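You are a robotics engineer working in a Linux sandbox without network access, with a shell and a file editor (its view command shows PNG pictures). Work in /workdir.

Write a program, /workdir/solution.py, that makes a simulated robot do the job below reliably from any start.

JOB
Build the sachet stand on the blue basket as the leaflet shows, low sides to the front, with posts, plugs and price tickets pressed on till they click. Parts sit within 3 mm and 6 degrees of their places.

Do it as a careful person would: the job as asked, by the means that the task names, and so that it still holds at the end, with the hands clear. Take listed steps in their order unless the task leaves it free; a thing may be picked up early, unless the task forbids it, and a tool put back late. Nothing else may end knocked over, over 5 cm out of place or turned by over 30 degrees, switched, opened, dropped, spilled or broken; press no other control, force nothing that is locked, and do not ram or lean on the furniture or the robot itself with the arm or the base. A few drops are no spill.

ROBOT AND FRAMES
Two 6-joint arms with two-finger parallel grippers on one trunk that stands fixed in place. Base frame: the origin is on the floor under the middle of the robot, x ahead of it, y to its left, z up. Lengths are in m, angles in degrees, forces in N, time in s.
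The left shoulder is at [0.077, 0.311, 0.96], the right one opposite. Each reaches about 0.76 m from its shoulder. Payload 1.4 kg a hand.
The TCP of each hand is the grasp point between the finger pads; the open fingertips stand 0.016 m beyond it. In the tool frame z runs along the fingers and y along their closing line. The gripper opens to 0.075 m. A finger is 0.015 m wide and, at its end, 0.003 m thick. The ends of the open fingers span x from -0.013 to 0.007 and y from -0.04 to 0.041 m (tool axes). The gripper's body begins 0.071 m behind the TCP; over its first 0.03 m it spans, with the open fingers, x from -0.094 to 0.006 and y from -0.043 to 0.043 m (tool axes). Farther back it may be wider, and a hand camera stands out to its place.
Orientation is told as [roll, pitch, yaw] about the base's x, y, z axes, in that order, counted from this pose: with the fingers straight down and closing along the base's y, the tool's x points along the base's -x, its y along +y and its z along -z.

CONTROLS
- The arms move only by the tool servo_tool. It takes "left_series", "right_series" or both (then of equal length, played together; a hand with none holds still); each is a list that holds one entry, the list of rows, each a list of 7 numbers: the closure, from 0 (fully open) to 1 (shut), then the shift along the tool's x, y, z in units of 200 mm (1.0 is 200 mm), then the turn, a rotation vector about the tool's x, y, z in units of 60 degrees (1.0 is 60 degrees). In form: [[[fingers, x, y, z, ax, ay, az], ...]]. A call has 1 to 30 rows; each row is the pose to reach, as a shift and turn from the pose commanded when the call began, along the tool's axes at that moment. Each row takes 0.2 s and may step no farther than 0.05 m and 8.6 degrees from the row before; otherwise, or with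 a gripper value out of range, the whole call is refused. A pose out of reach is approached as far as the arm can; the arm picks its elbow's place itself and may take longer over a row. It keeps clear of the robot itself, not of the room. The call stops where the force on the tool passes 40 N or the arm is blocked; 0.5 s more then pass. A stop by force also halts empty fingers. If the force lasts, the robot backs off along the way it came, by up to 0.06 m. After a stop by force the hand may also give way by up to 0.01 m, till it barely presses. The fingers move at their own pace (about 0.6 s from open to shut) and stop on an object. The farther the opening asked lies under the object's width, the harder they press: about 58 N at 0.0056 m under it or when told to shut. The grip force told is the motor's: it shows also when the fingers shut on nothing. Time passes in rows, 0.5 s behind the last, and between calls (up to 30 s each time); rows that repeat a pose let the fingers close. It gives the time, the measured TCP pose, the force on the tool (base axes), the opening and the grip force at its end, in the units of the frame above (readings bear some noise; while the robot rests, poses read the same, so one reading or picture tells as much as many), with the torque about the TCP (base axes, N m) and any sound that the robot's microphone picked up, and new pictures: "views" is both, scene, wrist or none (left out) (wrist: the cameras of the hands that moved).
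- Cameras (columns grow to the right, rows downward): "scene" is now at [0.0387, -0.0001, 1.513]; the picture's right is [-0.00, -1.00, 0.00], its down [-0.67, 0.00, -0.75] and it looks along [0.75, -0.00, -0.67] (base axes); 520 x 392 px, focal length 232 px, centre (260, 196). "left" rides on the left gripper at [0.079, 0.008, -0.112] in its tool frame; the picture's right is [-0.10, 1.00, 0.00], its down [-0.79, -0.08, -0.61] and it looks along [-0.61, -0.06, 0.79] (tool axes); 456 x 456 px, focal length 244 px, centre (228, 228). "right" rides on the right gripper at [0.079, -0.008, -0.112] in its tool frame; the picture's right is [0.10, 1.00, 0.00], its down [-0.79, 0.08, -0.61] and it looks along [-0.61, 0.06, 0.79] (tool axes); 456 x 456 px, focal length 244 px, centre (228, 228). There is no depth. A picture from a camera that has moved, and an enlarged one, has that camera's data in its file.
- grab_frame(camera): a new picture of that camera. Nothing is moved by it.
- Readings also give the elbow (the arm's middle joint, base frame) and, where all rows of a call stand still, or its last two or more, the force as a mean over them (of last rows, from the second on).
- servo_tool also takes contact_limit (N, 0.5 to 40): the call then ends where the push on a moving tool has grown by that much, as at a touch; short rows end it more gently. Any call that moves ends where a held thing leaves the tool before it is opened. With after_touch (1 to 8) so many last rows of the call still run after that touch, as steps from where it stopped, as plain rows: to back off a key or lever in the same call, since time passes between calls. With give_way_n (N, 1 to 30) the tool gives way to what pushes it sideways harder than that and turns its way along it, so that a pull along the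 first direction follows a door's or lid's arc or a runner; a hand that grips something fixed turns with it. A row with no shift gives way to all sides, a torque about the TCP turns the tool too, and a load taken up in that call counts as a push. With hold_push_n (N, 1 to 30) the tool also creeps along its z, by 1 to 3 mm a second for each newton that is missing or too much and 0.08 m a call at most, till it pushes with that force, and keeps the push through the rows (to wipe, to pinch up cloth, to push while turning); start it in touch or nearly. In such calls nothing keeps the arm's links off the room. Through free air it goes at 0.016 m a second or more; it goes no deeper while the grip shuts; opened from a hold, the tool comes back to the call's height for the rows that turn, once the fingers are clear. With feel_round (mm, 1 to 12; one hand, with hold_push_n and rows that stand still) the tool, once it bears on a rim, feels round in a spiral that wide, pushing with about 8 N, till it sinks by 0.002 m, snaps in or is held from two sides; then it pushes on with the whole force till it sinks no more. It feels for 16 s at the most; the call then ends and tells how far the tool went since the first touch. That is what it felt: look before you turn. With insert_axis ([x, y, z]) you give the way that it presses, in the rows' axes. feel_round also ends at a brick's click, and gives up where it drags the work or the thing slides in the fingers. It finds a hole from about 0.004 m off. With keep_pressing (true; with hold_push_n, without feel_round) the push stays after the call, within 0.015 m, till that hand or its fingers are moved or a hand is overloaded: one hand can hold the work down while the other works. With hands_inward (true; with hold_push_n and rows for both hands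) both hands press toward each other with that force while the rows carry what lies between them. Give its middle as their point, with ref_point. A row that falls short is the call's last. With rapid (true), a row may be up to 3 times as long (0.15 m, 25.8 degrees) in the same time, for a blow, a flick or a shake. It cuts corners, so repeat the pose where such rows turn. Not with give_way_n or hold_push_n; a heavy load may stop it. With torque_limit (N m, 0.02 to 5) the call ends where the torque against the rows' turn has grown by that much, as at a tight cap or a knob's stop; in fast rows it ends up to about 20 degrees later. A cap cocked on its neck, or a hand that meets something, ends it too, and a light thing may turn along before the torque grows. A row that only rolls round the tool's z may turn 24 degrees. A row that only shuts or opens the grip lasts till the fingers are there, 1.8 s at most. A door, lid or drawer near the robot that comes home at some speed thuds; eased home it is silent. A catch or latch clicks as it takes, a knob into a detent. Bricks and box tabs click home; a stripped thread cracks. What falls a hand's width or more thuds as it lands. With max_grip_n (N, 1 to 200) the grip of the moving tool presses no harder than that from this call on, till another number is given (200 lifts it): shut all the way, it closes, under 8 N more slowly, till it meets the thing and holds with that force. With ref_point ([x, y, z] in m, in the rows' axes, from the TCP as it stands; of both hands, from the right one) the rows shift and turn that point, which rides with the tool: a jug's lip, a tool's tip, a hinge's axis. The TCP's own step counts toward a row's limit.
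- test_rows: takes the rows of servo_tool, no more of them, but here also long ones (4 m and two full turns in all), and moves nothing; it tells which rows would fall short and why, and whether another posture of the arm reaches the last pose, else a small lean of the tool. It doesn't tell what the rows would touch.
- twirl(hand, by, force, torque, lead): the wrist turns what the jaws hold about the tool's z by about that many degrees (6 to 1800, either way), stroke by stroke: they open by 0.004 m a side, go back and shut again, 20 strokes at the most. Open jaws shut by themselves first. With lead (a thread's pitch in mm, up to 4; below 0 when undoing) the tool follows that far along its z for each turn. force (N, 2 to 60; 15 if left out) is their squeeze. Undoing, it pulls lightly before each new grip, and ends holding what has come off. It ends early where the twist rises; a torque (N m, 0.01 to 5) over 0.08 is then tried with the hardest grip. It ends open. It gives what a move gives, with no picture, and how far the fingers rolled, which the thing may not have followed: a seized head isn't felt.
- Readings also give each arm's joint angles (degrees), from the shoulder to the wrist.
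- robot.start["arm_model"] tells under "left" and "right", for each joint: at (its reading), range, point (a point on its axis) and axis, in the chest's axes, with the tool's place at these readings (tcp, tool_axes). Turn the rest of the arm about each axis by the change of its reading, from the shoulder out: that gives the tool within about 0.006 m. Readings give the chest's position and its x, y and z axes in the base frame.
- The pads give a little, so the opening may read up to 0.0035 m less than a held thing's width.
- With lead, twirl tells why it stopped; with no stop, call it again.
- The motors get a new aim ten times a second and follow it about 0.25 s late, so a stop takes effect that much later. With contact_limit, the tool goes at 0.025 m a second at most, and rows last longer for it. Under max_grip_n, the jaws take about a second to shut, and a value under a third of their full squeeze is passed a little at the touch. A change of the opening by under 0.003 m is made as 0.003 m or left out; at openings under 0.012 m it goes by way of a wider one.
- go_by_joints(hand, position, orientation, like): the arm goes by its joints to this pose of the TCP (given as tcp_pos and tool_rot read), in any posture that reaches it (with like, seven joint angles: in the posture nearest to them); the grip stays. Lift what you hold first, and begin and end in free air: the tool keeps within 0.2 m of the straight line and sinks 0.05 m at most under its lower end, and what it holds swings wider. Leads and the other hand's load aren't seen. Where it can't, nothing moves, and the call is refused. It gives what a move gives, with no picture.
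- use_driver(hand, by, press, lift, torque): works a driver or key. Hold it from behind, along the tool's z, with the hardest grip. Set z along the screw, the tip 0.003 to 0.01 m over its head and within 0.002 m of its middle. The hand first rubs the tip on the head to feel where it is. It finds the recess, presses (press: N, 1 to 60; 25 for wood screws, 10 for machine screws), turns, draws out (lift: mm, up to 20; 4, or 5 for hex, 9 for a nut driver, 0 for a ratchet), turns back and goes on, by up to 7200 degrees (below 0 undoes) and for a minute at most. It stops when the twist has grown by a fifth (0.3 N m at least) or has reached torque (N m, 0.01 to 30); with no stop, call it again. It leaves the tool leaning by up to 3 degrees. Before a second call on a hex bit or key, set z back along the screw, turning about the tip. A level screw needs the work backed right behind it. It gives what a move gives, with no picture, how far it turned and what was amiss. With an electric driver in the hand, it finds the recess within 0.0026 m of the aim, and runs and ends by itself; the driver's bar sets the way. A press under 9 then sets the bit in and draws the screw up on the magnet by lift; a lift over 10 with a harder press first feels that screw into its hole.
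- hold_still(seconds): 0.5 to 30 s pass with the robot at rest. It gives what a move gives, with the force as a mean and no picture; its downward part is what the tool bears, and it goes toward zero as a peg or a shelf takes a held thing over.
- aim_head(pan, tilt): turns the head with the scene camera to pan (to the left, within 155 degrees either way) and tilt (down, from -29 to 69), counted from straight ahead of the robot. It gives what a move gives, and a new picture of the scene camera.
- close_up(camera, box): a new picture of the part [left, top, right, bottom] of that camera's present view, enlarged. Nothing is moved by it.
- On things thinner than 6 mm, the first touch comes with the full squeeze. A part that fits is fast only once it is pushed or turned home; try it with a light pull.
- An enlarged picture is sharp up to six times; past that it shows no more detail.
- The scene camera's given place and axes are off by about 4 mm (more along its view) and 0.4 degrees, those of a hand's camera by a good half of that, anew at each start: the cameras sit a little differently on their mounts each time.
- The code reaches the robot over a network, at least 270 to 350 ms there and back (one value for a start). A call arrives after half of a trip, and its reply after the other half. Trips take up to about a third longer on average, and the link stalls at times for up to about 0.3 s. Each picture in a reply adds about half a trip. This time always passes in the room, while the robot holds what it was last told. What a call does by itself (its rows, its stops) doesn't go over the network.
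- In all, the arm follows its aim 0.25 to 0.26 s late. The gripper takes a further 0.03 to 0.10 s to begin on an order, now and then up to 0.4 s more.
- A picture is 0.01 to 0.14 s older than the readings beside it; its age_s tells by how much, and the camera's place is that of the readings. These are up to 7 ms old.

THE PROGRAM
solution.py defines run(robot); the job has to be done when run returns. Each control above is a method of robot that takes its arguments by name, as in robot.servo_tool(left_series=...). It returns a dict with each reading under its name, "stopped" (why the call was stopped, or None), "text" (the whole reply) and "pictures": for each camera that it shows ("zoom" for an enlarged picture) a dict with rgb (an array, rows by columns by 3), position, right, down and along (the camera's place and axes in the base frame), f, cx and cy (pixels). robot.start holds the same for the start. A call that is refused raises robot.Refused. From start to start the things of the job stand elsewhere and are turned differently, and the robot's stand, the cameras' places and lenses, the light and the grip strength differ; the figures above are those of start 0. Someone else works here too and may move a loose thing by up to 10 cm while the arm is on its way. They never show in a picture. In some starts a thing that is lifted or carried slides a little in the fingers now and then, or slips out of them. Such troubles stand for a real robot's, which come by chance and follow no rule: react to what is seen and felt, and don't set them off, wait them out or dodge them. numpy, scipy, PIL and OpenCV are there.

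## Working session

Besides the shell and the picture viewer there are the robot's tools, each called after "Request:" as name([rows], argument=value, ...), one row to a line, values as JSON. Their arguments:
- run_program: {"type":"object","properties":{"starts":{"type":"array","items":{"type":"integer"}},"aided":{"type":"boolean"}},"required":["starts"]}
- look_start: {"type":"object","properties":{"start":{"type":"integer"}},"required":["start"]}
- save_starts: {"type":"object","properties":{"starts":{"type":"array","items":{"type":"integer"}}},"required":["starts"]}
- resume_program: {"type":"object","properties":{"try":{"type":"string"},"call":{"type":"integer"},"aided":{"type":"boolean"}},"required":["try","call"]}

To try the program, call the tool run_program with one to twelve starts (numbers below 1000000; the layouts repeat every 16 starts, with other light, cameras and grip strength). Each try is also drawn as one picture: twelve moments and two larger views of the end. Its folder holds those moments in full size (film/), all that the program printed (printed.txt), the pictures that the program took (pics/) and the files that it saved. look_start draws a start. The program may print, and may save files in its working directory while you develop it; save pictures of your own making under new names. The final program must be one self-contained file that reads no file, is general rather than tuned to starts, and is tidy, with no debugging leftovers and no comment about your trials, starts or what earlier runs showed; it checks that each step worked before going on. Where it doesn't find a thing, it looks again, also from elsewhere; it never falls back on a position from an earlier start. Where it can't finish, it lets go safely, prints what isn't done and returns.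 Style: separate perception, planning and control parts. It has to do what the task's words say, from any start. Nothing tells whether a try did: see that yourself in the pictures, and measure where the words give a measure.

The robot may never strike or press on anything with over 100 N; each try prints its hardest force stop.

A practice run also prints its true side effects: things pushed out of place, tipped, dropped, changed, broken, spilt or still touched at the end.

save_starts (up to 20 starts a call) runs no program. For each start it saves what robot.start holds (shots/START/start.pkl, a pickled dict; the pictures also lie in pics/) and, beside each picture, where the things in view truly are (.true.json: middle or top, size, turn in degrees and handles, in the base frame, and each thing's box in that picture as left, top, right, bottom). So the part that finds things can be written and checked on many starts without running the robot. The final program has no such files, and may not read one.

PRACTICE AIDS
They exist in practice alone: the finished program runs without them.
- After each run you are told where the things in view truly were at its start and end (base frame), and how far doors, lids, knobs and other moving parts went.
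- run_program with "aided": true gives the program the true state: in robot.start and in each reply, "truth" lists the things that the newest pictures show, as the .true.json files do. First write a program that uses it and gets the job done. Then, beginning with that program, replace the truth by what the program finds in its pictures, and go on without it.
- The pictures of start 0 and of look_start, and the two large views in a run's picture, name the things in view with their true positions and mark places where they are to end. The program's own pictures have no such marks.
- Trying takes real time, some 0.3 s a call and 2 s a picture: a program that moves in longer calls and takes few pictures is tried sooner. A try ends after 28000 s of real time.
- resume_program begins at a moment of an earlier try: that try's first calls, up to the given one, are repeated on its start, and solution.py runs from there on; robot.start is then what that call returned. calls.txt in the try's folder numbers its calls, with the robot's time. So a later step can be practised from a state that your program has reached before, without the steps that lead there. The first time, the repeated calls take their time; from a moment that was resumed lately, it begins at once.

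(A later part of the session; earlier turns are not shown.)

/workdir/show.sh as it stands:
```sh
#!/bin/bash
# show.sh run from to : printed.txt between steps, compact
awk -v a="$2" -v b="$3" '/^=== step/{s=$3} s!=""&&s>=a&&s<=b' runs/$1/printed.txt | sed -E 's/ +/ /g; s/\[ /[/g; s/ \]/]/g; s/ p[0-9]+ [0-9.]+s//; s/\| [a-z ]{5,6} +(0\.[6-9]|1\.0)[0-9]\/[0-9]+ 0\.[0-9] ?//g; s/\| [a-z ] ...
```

```bash
cd /workdir && grep -B12 -A8 -E "shift c[0-9]+ \[ *-(10\.4|7\.4) " runs/019_start*/printed.txt | sed -E 's/ +/ /g; s/runs.019_//; s/.printed.txt//' | grep -v "settle [0-9]" | cut -c1-150 | sed -E 's/\| [a-z ]{5,6} +(0\.[6-9]|1\.0)[0-9]\/[0-9]+ 0\.[0-9] ?//g'; ./show.sh 019_start17 16 16 | grep "^ fit" | tail -12 | cut -c1-150
```

```text
start17- width 0.0021
start17- fit136 c611 p176 0.6s 0.73/452 | right [-0.3 -0.3 0. ][ 0.1 -0. 0. ] | plug 
start17- fit137 c616 p178 2.0s 0.90/710 | right [ 0.5 -0.4 -0.3][-0.2 0.1 -0.2] | blue b 0.90/444 1.1 | divi
start17- fit138 c619 p179 0.3s 0.84/153 | right [1.2 1.2 0.2][-0.2 0.3 -0.1] | header 0.00/0 0.0 | grip [0. 0.1 0.5][ 0.2 0. -0. 
start17- fit139 c622 p181 0.7s 0.93/496 | right [-0.6 -0.7 0.5][-0.1 -0. -0. ] | blue b 0.96/394 1.2 | header 0.00/0 0.0 | grip [0.1 0.1 0.1][ 0.1 0.3
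start17- seen c622 [-7. -0.6 38.6] [0.1 0.2 0.3] F 
start17- settle c625 [ 1.2 -0.5 29.7] [-0.1 -0. 0.2] F [3.7, 2.6, 0.4]
start17- shift c626 [ 1.3 -0.6 24.4] [-0.3 -0.1 0.2] F [6.7, 2.6, 1.9]
start17- shift c627 [ 1.1 -0.7 24.5] [-0.6 -0.1 0.2] F [6.7, 3.2, 2.0]
start17- shift c628 [ 1.2 -0.7 24.6] [-0.6 -0.1 0.1] F [5.7, 2.5, 0.1]
start17- bear 6 c629 [-11. -0.8 6.4] [2.7 0.1 0.5] F [-3.7, -1.5, -1.6]
start17: shift c630 [-10.4 0. 3.1] [2.3 0. 0.5] F [6.3, 2.5, 1.9]
start17- fingers c632 [-11.4 -0.1 1.9] [2.6 0. 0.6] F [-2.7, -0.8, -1.0]
start17- shift c633 [0. 0. 0.] [ 0. -0. 0.] F [-6.6, -2.6, -3.1]
start17- fit140 c635 p183 0.9s 0.92/566 | right [-0.6 -0.8 0.3][ 0.1 -0.1 0.1] | blue b 0.92/566 9.4 | header 0.00/0 0.0 
start17- seen c635 [ 0.1 -0.3 -0.1] [-0. 0.1 0. ] F 
start17-=== step 16 yellow header call 635 time 1491.2 cpu 161
start17- hold right blue pillar tilt 68 hd 0 [-9. 0. 4.] q [ 39. 45. 113. -44. 22. 14.]
start17- fit141 c639 p184 0.6s 0.72/429 | right [-0.6 -0.8 -1.3][ 0.2 0. -0.2] | post r 0.18/17 0.4 | ticke
start17- fit142 c639 p184 0.8s 0.71/432 | right [-0.5 -1.1 -1.3][ 0.1 0. -0.2] | post r 0.18/17 0.4 | ticke
--
start19- width 0.002
start19- fit076 c345 p102 0.6s 0.87/513 | right [ 0.2 -0. 0.1][ 0. -0. -0.] | ticket 0.
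start19- fit077 c350 p104 1.5s 0.97/1043 | right [-0.2 -0. 0.1][-0. -0. -0.] | ticket 
start19- fit078 c353 p105 0.5s 0.96/176 | right [0.6 0.1 0.1][-0. 0.1 -0. ] | grip [-0.1 
start19- fit079 c356 p107 1.0s 0.97/617 | right [ 0.5 0.8 -0.1][-0.1 0.1 -0.2] | post r 1
start19- seen c356 [-5.9 0.5 36.3] [-0.1 0.1 -0. ] F 
start19- settle c361 [ 0.9 -0.5 31. ] [-0.2 -0.1 0.1] F [-1.0, -0.9, -1.7]
start19- shift c362 [ 1. -0.1 28.5] [-0.3 -0.2 0.2] F [6.6, 3.0, 0.8]
start19- shift c363 [ 1.3 -0. 25.3] [-0.3 -0.2 0.2] F [6.3, 2.2, 0.7]
start19- shift c364 [ 1.3 -0.1 24. ] [-0.3 -0.2 0.2] F [6.9, 3.2, 1.2]
start19- bear 6 c365 [-9.1 -3.2 4.2] [2.5 0.5 0.3] F [-1.3, 0.0, 0.9]
start19: shift c366 [-7.4 -2.5 3.4] [2.2 0.4 0.2] F [0.9, 1.1, 4.7]
start19- fingers c368 [-8. -2.6 6.1] [2.3 0.4 0.2] F [0.6, 0.2, -0.4]
start19- shift c369 [0. 0. 0.] [-0. -0. 0.] F [-7.6, -3.9, -2.2]
start19- fit080 c371 p109 1.5s 0.97/729 | right [-0.4 -0.2 0.3][ 0.1 -0.1 0.2] | blue b 0.97/492 7.8 | post r 
start19- seen c371 [ 0.4 -0.1 0.2] [-0. -0.1 -0.2] F 
start19-=== step 9 red post call 371 time 876.9 cpu 122
start19- hold right red post tilt 48 hd 0 [-3. 0. 58.] q [45. 61. 62. 7. 0. -1.]
start19- fit081 c374 p110 0.3s 0.99/236 | right [ 1.5 -1.2 0.4][ 0.3 0.2 -0.2] 
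 fit149 c665 0.75/347 | left [1.8 -3 0.5][0.4 0.2 0.1] | blue b 0.60/127 1.3 | header 0.84/220 1.6
 fit150 c670 0.80/327 | left [1.4 -1.1 0.1][0.3 0.2 0.1] | blue b 0.58/122 1.5 | header 0.92/92 1.0 | grip [0 -0.5 -2.6][-1.3 -1.1 0] 0.95/113
 fit151 c675 0.87/795 | left [-0.8 -1.6 0.1][0.4 0 0.2] | blue b 0.88/567 3.3 | header 0.78/82 3.7 | grip [0.8 -0.1 -1.3][-0.4 -0.1 -0.2] 0.87/146
 fit152 c678 0.86/212 | left [-8.5 7.6 -0.5][-1.3 -1.4 -0.5] | grip [0.3 -0.1 -0.3][-0.4 -0.2 0.2] 0.85/148
 fit153 c681 0.90/583 | left [-0.6 3.9 0.7][-0.5 -0.1 -0.4] | header 1.00/6 1.0 | grip [-1.2 -0.7 2.5][0 -1 1.4] 0.83/221
 fit154 c690 0.88/611 | left [0.4 -0.8 0.6][0.1 0 -0.1] | grip [0.4 -0.3 -0.1][-0.1 -0.1 0.3] 0.78/223
 fit155 c700 0.87/648 | left [-0.4 -0.3 0][0 -0.1 0] | blue b 0.94/383 1.1 | grip [-0.3 -0.1 0.2][0 0.5 0.1] 0.78/254
 fit156 c711 0.89/613 | left [0.3 0.7 0.1][-0.1 0 0] | blue b 0.95/378 2.0 | header 1.00/11 2.4 | grip [-0.1 -0.1 -0.4][-0.2 -0.3 0.1] 0.78/224
 fit157 c720 0.89/641 | left [-0.6 -0.2 -0.3][0 0 0] | grip [0.2 0.1 0.3][0.2 0.2 -0.1] 0.78/255
 fit158 c730 0.89/639 | left [0.2 -0.3 0.1][0 0 -0.1] | grip [-0.1 -0.1 0][-0.1 0.2 0] 0.78/254
 fit159 c738 0.89/647 | left [-0.3 -0.5 0.1][0 0 0] | grip [-0.1 0 0.4][0 0 0.1] 0.81/264
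 fit160 c748 0.92/640 | left [0 -0.2 0.2][-0.1 0 0.3] | blue b 0.92/630 1.2 | yellow 0.89/238 1.5
```

View /workdir/runs/019_start17/fit157.jpg

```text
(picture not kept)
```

```bash
cd /workdir && wc -l src/* && cat src/00_head.py src/10_models.py
```

```text
  240 src/00_head.py
  168 src/10_models.py
   59 src/15_kinematics.py
  308 src/20_perception.py
  251 src/25_eyes.py
  248 src/30_planning.py
  152 src/40_control.py
  271 src/50_job.py
 1697 total
"""Builds the three-tier sachet stand with two soft, roughly calibrated arms.

Parts of this file: geometry, models, perception, planning, control, the job.
Poses are 4x4 matrices in metres; the shapes of things are written in millimetres.
"""
import contextlib
import itertools
from collections import namedtuple
from functools import cached_property

import cv2
import numpy as np
from scipy.spatial import ConvexHull
from scipy.spatial.transform import Rotation

MM = 1e-3
DEG = np.pi / 180
TABLE_Z = 0.74
HANDS = ("left", "right")


class Trouble(Exception):
    """A step did not work."""


# ======================================================================================
# Geometry
# ======================================================================================

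FINGERS_DOWN = np.diag([-1.0, 1.0, -1.0])
UP = np.array([0.0, 0.0, 1.0])


def pose(rotation=None, position=(0, 0, 0)):
    T = np.eye(4)
    T[:3, 3] = position
    if rotation is not None:
        T[:3, :3] = rotation
    return T


def shift_mm(x=0.0, y=0.0, z=0.0):
    return pose(None, np.array([x, y, z]) * MM)


def inv(T):
    return pose(T[:3, :3].T, -T[:3, :3].T @ T[:3, 3])


def apply(T, points):
    return np.asarray(points) @ T[:3, :3].T + T[:3, 3]


def turn(axis, degrees):
    i, j = {"x": (1, 2), "y": (2, 0), "z": (0, 1)}[axis]
    R = np.eye(3)
    R[i, i] = R[j, j] = np.cos(degrees * DEG)
    R[j, i] = np.sin(degrees * DEG)
    R[i, j] = -R[j, i]
    return R


def from_vector(v):
    """Pose from (shift, rotation vector)."""
    return pose(Rotation.from_rotvec(v[3:]).as_matrix(), v[:3])


def to_vector(T):
    return np.r_[T[:3, 3], Rotation.from_matrix(T[:3, :3]).as_rotvec()]


def between(A, B, share):
    return A @ from_vector(share * to_vector(inv(A) @ B))


def unit(v):
    return v / np.maximum(np.linalg.norm(v, axis=-1, keepdims=True), 1e-12)


def on_table(x, y, yaw):
    return pose(turn("z", yaw), (x, y, TABLE_Z))


def yaw_of(T):
    return np.arctan2(T[1, 0], T[0, 0]) / DEG


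def lean_of(T):
    return np.arccos(np.clip(T[2, 2], -1, 1)) / DEG


def tool_axes(heading, tilt, roll=0.0):
    """Tool axes with the fingers tilted from straight down toward a heading."""
    return turn("z", heading) @ turn("y", -tilt) @ FINGERS_DOWN @ turn("z", roll)


def spread(mm, degrees):
    """Covariance of a pose in its own axes; each argument is one number or three."""
    return np.diag(np.r_[np.ones(3) * mm * MM, np.ones(3) * degrees * DEG] ** 2 + 1e-14)


def ball_round(points):
    centre = (points.min(0) + points.max(0)) / 2
    return centre, np.linalg.norm(points - centre, axis=1).max()


class Frame:
    """A pose that rides on a parent frame, with the solids that ride on it."""

    def __init__(self, name, solids=(), local=None, parent=None):
        self.name, self.solids, self.parent = name, list(solids), parent
        self.local = np.eye(4) if local is None else local

    @property
    def world(self):
        return self.local if self.parent is None else self.parent.world @ self.local

    @property
    def root(self):
        return self if self.parent is None else self.parent.root

    @cached_property
    def corners(self):
        return np.vstack([solid.corners for solid in self.solids])

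    @cached_property
    def ball(self):
        return ball_round(self.corners)

    @cached_property
    def skin(self):
        return surface_points(self.solids, 4 if self.ball[1] < 0.08 else 9)

    def put(self, world):
        self.local = world.copy() if self.parent is None else inv(self.parent.world) @ world

    def attach(self, parent):
        world = self.world
        self.parent = parent
        self.put(world)

    def rides_on(self, other):
        return self is other or (self.parent is not None and self.parent.rides_on(other))


class Solid:
    """A convex piece of one colour. Only `traced` pieces are exact enough to be fitted."""

    def __init__(self, corners_mm, colour, traced=True):
        self.corners = np.asarray(corners_mm, float) * MM
        self.colour, self.traced = colour, traced
        hull = ConvexHull(self.corners)
        self.planes = np.unique(np.round(hull.equations, 7), axis=0)
        self.ball = ball_round(self.corners)
        self.edges = sorted({
            tuple(sorted(np.delete(simplex, k)))
            for face, simplex in enumerate(hull.simplices)
            for k, other in enumerate(hull.neighbors[face])
            if hull.equations[face, :3] @ hull.equations[other, :3] < 0.9999})

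    def distance(self, points):
        """Lower bound of the distance of points from the solid; negative inside."""
        return (points @ self.planes[:, :3].T + self.planes[:, 3]).max(-1)

    def hit(self, eye, rays, shrink):
        """Distance along each ray to the solid (inf at a miss) and the normal there."""
        slope = rays @ self.planes[:, :3].T + 1e-13
        reach = -(self.planes[:, :3] @ eye + self.planes[:, 3] + shrink) / slope
        entries = np.where(slope < 0, reach, -np.inf)
        entry, leave = entries.max(1), np.where(slope > 0, reach, np.inf).min(1)
        return np.where((entry < leave) & (entry > 0), entry, np.inf), self.planes[entries.argmax(1), :3]

    def outline(self, eye, step):
        """Points and tangents of all lines that may show as edges from the eye."""
        return _joined([_line(self.corners[i], self.corners[j], step) for i, j in self.edges])


class Round(Solid):
    """An upright cylinder or blunt cone."""

    def __init__(self, x, y, bottom, top, colour, traced=True):
        angles = np.arange(16) * np.pi / 8
        super().__init__([(x + r * np.cos(a), y + r * np.sin(a), z) for r, z in (bottom, top) for a in angles],
                         colour, traced)
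        self.rings = [(np.array([x, y, z]) * MM, r * MM) for r, z in (bottom, top)]

    def hit(self, eye, rays, shrink):
        (c0, r0), (c1, r1) = self.rings
        start, height = eye - c0, c1[2] - c0[2]
        flare = (r1 - r0) / height
        radius = r0 - shrink + flare * start[2]
        a = rays[:, 0] ** 2 + rays[:, 1] ** 2 - (flare * rays[:, 2]) ** 2 + 1e-13
        b = rays[:, :2] @ start[:2] - flare * rays[:, 2] * radius
        c = start[:2] @ start[:2] - radius ** 2
        ends = (np.array([[shrink], [height - shrink]]) - start[2]) / (rays[:, 2] + 1e-13)
        near, far = ends.min(0), ends.max(0)
        on_end = a * near ** 2 + 2 * b * near + c <= 0
        root = b * b - a * c
        side = (-b - np.sqrt(np.abs(root))) / a
        reach = np.where(on_end, near, np.where((root > 0) & (side > near) & (side < far), side, np.inf))
        normals = unit(np.c_[unit(start[:2] + side[:, None] * rays[:, :2]), np.full(len(rays), -flare)])
        normals[on_end] = UP * np.sign(start[2])
        return np.where(reach > 0, reach, np.inf), normals

    def outline(self, eye, step):
        (c0, r0), (c1, r1) = self.rings
        lines = [_circle(centre, r, step) for centre, r in self.rings]
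        away = eye - c0
        cosine = (r0 + (r1 - r0) * away[2] / (c1[2] - c0[2])) / max(np.hypot(*away[:2]), 1e-9)
        if abs(cosine) < 1:
            for angle in np.arctan2(away[1], away[0]) + np.arccos(cosine) * np.array([-1, 1]):
                out = np.array([np.cos(angle), np.sin(angle), 0])
                lines.append(_line(c0 + r0 * out, c1 + r1 * out, step))
        return _joined(lines)


def _line(a, b, step):
    count = int(np.clip(round(np.linalg.norm(b - a) / step), 1, 40))
    return a + np.outer((np.arange(count) + 0.5) / count, b - a), np.tile(unit(b - a), (count, 1))


def _circle(centre, radius, step):
    count = int(np.clip(2 * np.pi * radius / step, 8, 48))
    a = np.arange(count) * 2 * np.pi / count
    return centre + radius * np.c_[np.cos(a), np.sin(a), 0 * a], np.c_[-np.sin(a), np.cos(a), 0 * a]


def _joined(lines):
    return tuple(np.vstack(column) for column in zip(*lines))


def box(xs, ys, zs, colour, traced=True):
    return Solid(list(itertools.product(xs, ys, zs)), colour, traced)


def lathe(profile, colour, x=0.0, y=0.0):
    """Round pieces from a profile of (radius, height) points."""
    return [Round(x, y, a, b, colour) for a, b in zip(profile, profile[1:]) if b[1] > a[1]]


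# ======================================================================================
# Models. Origins lie in the middle of a thing's foot; x points to its back, y to its left.
# ======================================================================================

TIERS = ("blue", "red", "green")
CORNERS = {"rear left": (60, 95), "rear right": (60, -95), "front left": (-60, 95), "front right": (-60, -95)}
RIM = 44.0
LOW_RIM = 30.0
FLOOR = 4.0
PEG = 13.0
TIER = 100.0
CLIP = 14.0
TICKET_LEFT = 45.0


def both(half):
    return -half, half


def basket(colour):
    solids = [box(both(61.5), both(96.5), (0, FLOOR), colour)]
    for xs, ys, top in (((58.5, 61.5), both(85), RIM), ((-61.5, -58.5), both(85), LOW_RIM),
                        (both(50), (93.5, 96.5), RIM), (both(50), (-96.5, -93.5), RIM)):
        solids += [box(xs, ys, (FLOOR, 8), colour), box(xs, ys, (8, top - 6), colour, False),
                   box(xs, ys, (top - 6, top), colour)]
    for x, y in CORNERS.values():
        solids += lathe([(11, 0), (11, RIM)], colour, x, y)
    return solids


def post(colour):
    return lathe([(4, 0), (6, 2), (6, PEG), (9, PEG), (9, 69), (4.7, 69), (4.7, 77), (2.7, 81)], colour)


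def plug():
    return lathe([(4, 0), (6, 2), (6, PEG), (11, PEG), (11, 26.2), (8, 31.2)], "white")


def ticket(colour):
    return [box(both(4.8), both(19), (CLIP, 34), colour), box((-5.1, -4), both(17), (16, 32), "white"),
            *(box((k * 1.8, k * 4.8), both(19), (0.15, CLIP), colour) for k in both(1))]


def divider():
    return [box(both(57.5), both(1.5), (0, 30), "white"), box(both(24), both(1.5), (30, 52), "white")]


def header():
    legs = [lathe([(3, 0), (5, 3), (5, PEG), (8, PEG), (8, 63), (5, 66)], "yellow", 0, y) for y in both(95)]
    return legs[0] + legs[1] + [box(both(1.8), both(88), (22, 62), "yellow")]


def post_rack():
    return [box(both(42), both(82), (0, 21), "wood")]


def ticket_rack():
    return [box(both(20), both(85), (0, 11.2), "wood"), box(both(1.3), both(82), (11.2, 23.3), "wood")]


def divider_rack():
    rails = [box(both(40), (y + side * 2, y + side * 8), (8, 20), "wood") for y in (-40, 0, 40) for side in (-1, 1)]
    return [box(both(45), both(60), (0, 8), "wood")] + rails


def plug_rack():
    return [box(both(22), both(42), (0, 21), "wood")]


def header_rack():
    return [box(both(16), both(112), (0, 21), "wood")]


def finger(side):
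    """One finger in the tool's axes, with its pad in the plane y = 0."""
    cuts = [(12.3, -3.3, -0.8, 1.8), (0, -16.6, -0.2, 3.9), (-15, -30.7, 0.7, 6.8), (-35, -51.2, 2.5, 15.3),
            (-44, -68, 3, 21), (-50, -95, 3, 22), (-58, -95, 3, 22)]
    rings = [[(x, side * y, z) for x in (7.7, back) for y in (inner, outer)] for z, back, inner, outer in cuts]
    return [Solid(a + b, "dark", traced=k < 3) for k, (a, b) in enumerate(zip(rings, rings[1:]))]


def palm():
    """The gripper behind its fingers, in the tool's axes."""
    return [box((-95, 7), both(48), (-72, -54), "dark", False), box((-94, 6), both(43), (-86, -72), "dark", False),
            Round(-44, 0, (31, -200), (31, -86), "dark", False), box((-15, 72), both(8), (-125, -117), "dark", False)]


def camera_case():
    return [box(both(11), both(11), (-22, -1), "dark", False)]


def arm_links():
    """Upper arm, forearm and wrist, each in the axes of the joint that moves it."""
    return [[box(both(40), both(42), (-40, 300), "dark", False)],
            [Round(-60, 0, (34, 0), (34, 280), "dark", False), box((-95, 40), both(42), (-40, 110), "dark", False)],
            [box(both(40), both(38), (-30, 105), "dark", False), box((-105, 0), both(32), (40, 105), "dark", False)]]


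def surface_points(solids, spacing_mm):
    """Points spread over the faces of solids."""
    step, points = spacing_mm * MM, []
    for solid in solids:
        for a, b, c in solid.corners[ConvexHull(solid.corners).simplices]:
            count = int(np.linalg.norm([a - b, b - c, c - a], axis=1).max() / step) + 1
            i, j = np.triu_indices(count + 1)
            points.append((np.outer(i, a) + np.outer(j - i, b) + np.outer(count - j, c)) / count)
    points = np.vstack([solid.corners for solid in solids] + points)
    return points[np.unique(np.floor(points / step), axis=0, return_index=True)[1]]


# How each kind of part is handled: the width where it is held and the opening that goes round it,
# how far the fingers reach over it and how much of that way they come lengthwise, how deep it goes in,
# where it goes in and how closely it has to be aimed, the height of the face that takes a push if it
# has to click (all mm), its weight (N) and the turn (degrees) after which it looks the same.
# Baskets are slid by their corners or pillars.
Kind = namedtuple("Kind", "width opening overlap back depth feet within shoulder weight symmetry")
KINDS = {
    "basket": Kind(3, 20, 28, 0, 12, list(CORNERS.values()), 1.3, None, 1.4, 360),
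    "post": Kind(18, 32, 42, 0, PEG, [(0, 0)], 1.1, 69, 0.1, 10),
    "plug": Kind(22, 36, 17, 0, PEG, [(0, 0)], 1.1, 31, 0.1, 10),
    "ticket": Kind(38, 51, 17, 0, CLIP, [(0, -19), (0, 19)], 0.7, 34, 0.1, 360),
    "divider": Kind(3, 20, 22, 0, 26, [(-57, 0), (57, 0)], 0.8, None, 0.15, 180),
    "header": Kind(16, 28, 28, 12, PEG, [(0, -95), (0, 95)], 1.2, None, 0.55, 360),
    "corner": Kind(22, 36, 26, 60, 0, [], 0, None, 0, 10),
    "pillar": Kind(18, 32, 26, 60, 0, [], 0, None, 0, 10),
}


class Thing(Frame):
    """A part or a rack. `doubt` is the covariance of its pose on what carries it."""

    def __init__(self, kind, solids, parent=None, at=(0, 0, 0)):
        self.kind, self.colour = kind, solids[0].colour
        super().__init__(kind if self.colour == "wood" else f"{self.colour} {kind}", solids, shift_mm(*at), parent)
        self.doubt = spread(0.1, 0.1)


class Bench:
    """The kit on the table: three baskets and five racks with their parts."""

    def __init__(self):
        self.baskets = {colour: Thing("basket", basket(colour)) for colour in TIERS}
        self.stand = self.baskets["blue"]
        racks = [Thing("header rack", header_rack()), Thing("post rack", post_rack()),
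                 Thing("ticket rack", ticket_rack()), Thing("divider rack", divider_rack()),
                 Thing("plug rack", plug_rack())]
        self.things = [*self.baskets.values(), *racks, Thing("header", header(), racks[0], (0, 0, 8))]
        self.things += [Thing("post", post(colour), racks[1], (x, y, 8))
                        for x, colour in ((-22, "blue"), (22, "red")) for y in (-60, -20, 20, 60)]
        self.things += [Thing("ticket", ticket(colour), racks[2], (0, y, 12))
                        for y, colour in ((-58, "blue"), (0, "green"), (58, "red"))]
        self.things += [Thing("divider", divider(), racks[3], (0, y, 8)) for y in (-40, 0, 40)]
        self.things += [Thing("plug", plug(), racks[4], (0, y, 8)) for y in both(22)]

    def loose(self):
        return [thing for thing in self.things if thing.parent is None]

    def group(self, *frames):
        return [thing for thing in self.things if any(thing.rides_on(frame) for frame in frames)]

    def handles(self, basket):
        """The round pieces at a basket's front by which it can be slid: its posts, or else its corners."""
        posts = any(thing.kind == "post" and thing.parent is basket for thing in self.things)
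        kind, height = ("pillar", 62) if posts else ("corner", 36)
        shape = lathe([(KINDS[kind].width / 2, z) for z in both(8)], basket.colour)
        return [Thing(kind, shape, basket, (-60, y, height)) for y in both(95)]
```

```bash
cd /workdir && cat src/50_job.py
```

```text
# ======================================================================================
# The job
# ======================================================================================

class Builder:
    STILL_GRIP = spread([0.4, 0.2, 0.4], [0.3, 0.7, 0.3])
    FRESH_GRIP = spread([1.5, 0.5, 1.5], [1.2, 2, 1.2])
    CARRIED_GRIP = spread([2, 0.5, 2], [2, 4, 2])
    TAPS = ((0, 0), (-1, 0), (1, 0), (-0.5, 1.2), (0.5, -1.2), (-2, 0), (2, 0))

    def __init__(self, robot):
        self.bench = Bench()
        self.hands = [Hand(side, robot.start) for side in HANDS]
        self.arms = {hand: Arm(robot, hand) for hand in self.hands}
        for arm, partner in itertools.permutations(self.arms.values()):
            arm.partner = partner
        self.eyes = Eyes(robot, self.bench, self.hands)
        self.done = 0
        self.home = self.source = self.seat_turn = None

    def get_ready(self):
        for arm in self.arms.values():
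            arm.follow([inverse(arm.side, rest_pose(arm.side))])
        self.eyes.survey()
        for hand in self.hands:
            self.insist(self.meet, hand)

    def meet(self, hand):
        side = 1 if hand.side == "left" else -1
        self.travel(hand, pose(tool_axes(-15 * side, 8), (0.42, 0.22 * side - 0.03, 0.91)))
        if not self.eyes.meet(hand):
            raise Trouble(f"the {hand.side} hand's camera does not show the kit")

    def take_stock(self):
        """Takes the hands out of the way and looks where everything is."""
        for hand in self.hands:
            self.park(hand)
        self.eyes.survey()

    def park(self, hand):
        if np.linalg.norm((hand.world - rest_pose(hand.side))[:3, 3]) > 0.05:
            self._go(hand, rest_pose(hand.side))

    def travel(self, hand, goal):
        for other in self.hands:
            if other is not hand:
                self.park(other)
        self._go(hand, goal)

    def _go(self, hand, goal):
        arm, carried = self.arms[hand], self.bench.group(hand)
        sweep = Sweep(hand, hand.width, [thing for thing in self.eyes.known() if thing not in carried], carried)
        if sweep.room(hand.world) < 0.8:
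            up, back = shift_mm(0, 0, 35) @ hand.world, hand.world @ shift_mm(0, 0, -35)
            arm.line(up if carried or sweep.room(up) > min(sweep.room(back), 0.8) else back)
        route = plan_route(sweep, goal)
        if route is None:
            raise Trouble(f"there is no free way for the {hand.side} hand")
        arm.follow(route[1:])

    def build(self):
        for kind, colour, bearer, at in list(leaflet_steps())[self.done:]:
            parts = [thing for thing in self.bench.things
                     if (thing.kind, thing.colour) == (kind, colour) and not thing.rides_on(self.bench.stand)]
            part = min(parts, key=lambda part: part.world[1, 3])
            self.insist(self.mount, part, self.bench.baskets[bearer], shift_mm(*at))
            self.done += 1
        self.insist(self.put_stand_back)
        self.take_stock()

    def insist(self, action, *arguments):
        """Carries out an action; after trouble it looks at everything again and tries anew."""
        for attempt in range(5, -1, -1):
            try:
                if self.eyes.unsure:
                    self.take_stock()
                return action(*arguments)
            except Trouble as trouble:
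                if not attempt:
                    raise
                print(f"{trouble}; looking again")
                self.eyes.unsure = True
                self.check_grips()

    def check_grips(self):
        for hand in self.hands:
            for part in self.bench.group(hand):
                if hand.width < 0.3 * KINDS[part.kind].width * MM:
                    self.take_stock()
                    raise RuntimeError(f"the {part.name} slipped out of the hand")

    def mount(self, part, bearer, seat):
        def best_plan():
            return plan_move(part, bearer.world @ seat, self.hands, self.eyes.known(), self.bench.stand)

        for thing in {part.root, bearer.root} & self.eyes.missing:
            raise Trouble(f"the {thing.name} was not found")
        if part.root not in self.hands:
            plan = best_plan()
            if plan.cost > 2 * EASY_MOVE:
                slide = plan_help(part, bearer, seat, self.hands, self.bench, plan.cost)
                if slide.handle:
                    self.slide(slide)
                    plan = best_plan()
            if plan is NO_PLAN:
                raise Trouble(f"no hand can take the {part.name}")
            part.local = part.local @ plan.source_turn
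            self.seat_turn = plan.seat_turn
            self.pick(plan.hand, part, plan.grasp)
        self.place(part.root, part, bearer, seat @ self.seat_turn)

    def put_stand_back(self):
        stand = self.bench.stand
        if self.home is not None and np.linalg.norm((stand.world - self.home)[:3, 3]) > 35 * MM:
            slide = plan_slide(stand, self.home, self.hands, self.bench)
            if slide is NO_SLIDE:
                raise Trouble("the stand cannot be slid back")
            self.slide(slide)

    def slide(self, slide):
        """Slides a basket, with all that it bears, over the table."""
        handle, basket, hand = slide.handle, slide.handle.parent, slide.plan.hand
        arm, kind = self.arms[hand], KINDS[handle.kind]
        if basket is self.bench.stand and self.home is None:
            self.home = basket.world
        handle.local = handle.local @ slide.plan.source_turn
        self.take_hold(hand, handle, slide.plan.grasp)
        held = inv(hand.world) @ basket.world
        arm.line(slide.goal @ inv(held), 0.5)
        arm.relax()
        arm.fingers(kind.opening * MM)
        moved = hand.world @ held
        basket.put(on_table(*moved[:2, 3], yaw_of(moved)))
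        basket.doubt = spread([5, 5, 0], [0, 0, 3])
        arm.line(standing_off(kind, hand.world, kind.overlap + 28))
        self.eyes.look(hand, self.close_views(hand, basket), [basket])

    def take_hold(self, hand, part, grasp):
        arm, kind, eyes = self.arms[hand], KINDS[part.kind], self.eyes

        def at(mm):
            return standing_off(kind, part.world @ grasp, mm)

        arm.fingers(kind.opening * MM)
        self.travel(hand, at(kind.overlap + 28))
        eyes.look(hand, [eyes.hand_view(hand)], [part])
        if joint_room(hand.joints_for(at(0))) < 5:
            raise Trouble(f"the {part.name} is out of the {hand.side} hand's reach")
        arm.settle(at(kind.overlap + 8), 2.0)
        arm.line(at(5))
        eyes.look(hand, [eyes.hand_view(hand)], [part], search=False)
        arm.settle(at(0), 1.0)
        arm.fingers(0)
        if not -3.5 < hand.width / MM - kind.width < 1.5 or hand.width < 0.8 * MM:
            arm.fingers(kind.opening * MM)
            raise Trouble(f"the fingers did not close on the {part.name}")

    def pick(self, hand, part, grasp):
        arm, kind, eyes = self.arms[hand], KINDS[part.kind], self.eyes
        self.take_hold(hand, part, grasp)
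        self.source = Frame("source", local=part.local, parent=part.parent)
        hand.grip.local = np.eye(4)
        part.attach(hand.grip)
        part.local[1, 3] -= (part.local @ grasp)[1, 3]
        eyes.look(hand, [eyes.hand_view(hand)], slack={hand.grip: self.FRESH_GRIP}, search=False)
        arm.load = (kind.weight, apply(inv(hand.world) @ part.world, part.ball[0]))
        start = hand.world
        for rise in (8, kind.depth + 4, kind.depth + 30):
            arm.line(shift_mm(0, 0, rise) @ start)
        eyes.look(hand, self.close_views(hand, part), [part], {hand.grip: self.CARRIED_GRIP})

    def close_views(self, hand, part):
        whole = self.eyes.hand_view(hand)
        centre = apply(part.world, (0, 0, 15 * MM))
        if part.ball[1] > 0.05:
            return [whole, self.eyes.scene_view(centre, 4.5)]
        return [whole, self.eyes.hand_view(hand, whole, centre, 3), self.eyes.scene_view(centre, 6)]

    def place(self, hand, part, bearer, seat):
        """Puts a held part in its seat. It has to click there or, if it is not of that kind, be seen to sit."""
        arm, kind = self.arms[hand], KINDS[part.kind]
        arm.clicked = False
        self.insert(hand, part, bearer, seat)
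        if kind.shoulder:
            arm.press(apply(inv(hand.world), part.world[:3, 3]))
        self.release(hand, part, bearer, seat)
        if not arm.clicked:
            self.eyes.look(hand, self.close_views(hand, part), [part], {part: spread([1, 1, 4], 2)})
            miss = to_vector(inv(seat) @ part.local)
            if kind.shoulder:
                self.tamp(hand, part)
                if not arm.clicked:
                    raise Trouble(f"the {part.name} did not click")
            elif np.linalg.norm(miss[:3]) > 2.5 * MM or np.linalg.norm(miss[3:5]) > 4 * DEG:
                raise Trouble(f"the {part.name} does not sit in its place")
        part.local = seat.copy()

    def release(self, hand, part, bearer, seat):
        arm, kind = self.arms[hand], KINDS[part.kind]
        arm.load = (0.0, np.zeros(3))
        arm.relax()
        arm.fingers(kind.opening * MM)
        part.parent, part.local = bearer, seat.copy()
        arm.shift((0, 0, kind.overlap + 16))

    def insert(self, hand, part, bearer, seat):
        """Lowers a held part into its seat; where it lands on a rim, it is lifted and aimed a little aside."""
        arm, kind, eyes = self.arms[hand], KINDS[part.kind], self.eyes
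        feet = np.array([(x, y, 0) for x, y in kind.feet]) * MM
        way_in, aim = {"divider": (-6, 0.5), "ticket": (0, -0.3)}.get(part.kind, (0, 0))

        def held():
            return inv(hand.world) @ part.world

        def at(*mm):
            return bearer.world @ shift_mm(*mm) @ seat @ inv(held())

        def offset():
            return (apply(inv(bearer.world), part.world[:3, 3]) - seat[:3, 3]) / MM

        def entered():
            return offset()[2] < kind.depth - 4.5

        self.travel(hand, at(way_in, 0, kind.depth + 28))
        eyes.look(hand, [eyes.hand_view(hand)], [part, bearer], {hand.grip: self.CARRIED_GRIP})
        arm.line(at(way_in, 0, kind.depth + 10))
        for x, y in self.TAPS:
            eyes.look(hand, self.close_views(hand, part), [part, bearer], {hand.grip: self.FRESH_GRIP}, search=False)
            arm.settle(at(x + aim, y, kind.depth + 3.5), kind.within, apply(held(), feet))
            for way in (7, 4, 3):
                if not entered():
                    arm.shift((0, 0, -way), 0.5)
            if not entered() and offset()[2] < kind.depth - 1.2:
                arm.bear(hand.world, -6 * UP, apply(held(), (0, inv(held())[1, 3], 0)))
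            if entered():
                break
            arm.relax()
            arm.line(at(0, 0, kind.depth + 8))
        else:
            raise Trouble(f"the {part.name} does not find its way in")
        for left in (12, 2.5, 4.5):
            if offset()[2] > left:
                arm.shift((0, 0, -min(offset()[2] - 0.5, 12)), 0.7)
        if offset()[2] > 7:
            raise Trouble(f"the {part.name} sticks on its way in")
        for _ in range(3 if kind.shoulder and not arm.clicked else 0):
            eyes.look(hand, [eyes.hand_view(hand)], slack={hand.grip: self.STILL_GRIP}, search=False)
            x, y, z = offset()
            if abs(x) > 3.5 or abs(z) > 7:
                raise Trouble(f"the {part.name} went down beside its place")
            if part.kind != "ticket" or abs(y) < 1.5:
                break
            arm.settle(at(x, 0, z + 1), 0.8)

    def tamp(self, hand, part):
        """Pushes a part home with the fingertips on its shoulder, where a grip would slide."""
        arm, kind = self.arms[hand], KINDS[part.kind]
        tip = np.array([5, 0, 15.5]) * MM
        T = hand.world.copy()
        T[:3, 3] += apply(part.world, (0, 0, kind.shoulder * MM)) - apply(T, tip)
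        arm.settle(shift_mm(0, 0, 6) @ T, 1.0)
        arm.fingers((11 if part.kind == "post" else 4) * MM)
        arm.line(shift_mm(0, 0, -1) @ T, 0.5)
        arm.press(tip, 33)
        arm.shift((0, 0, 30))


def run(robot):
    builder = Builder(robot)
    builder.get_ready()
    builder.build()
```

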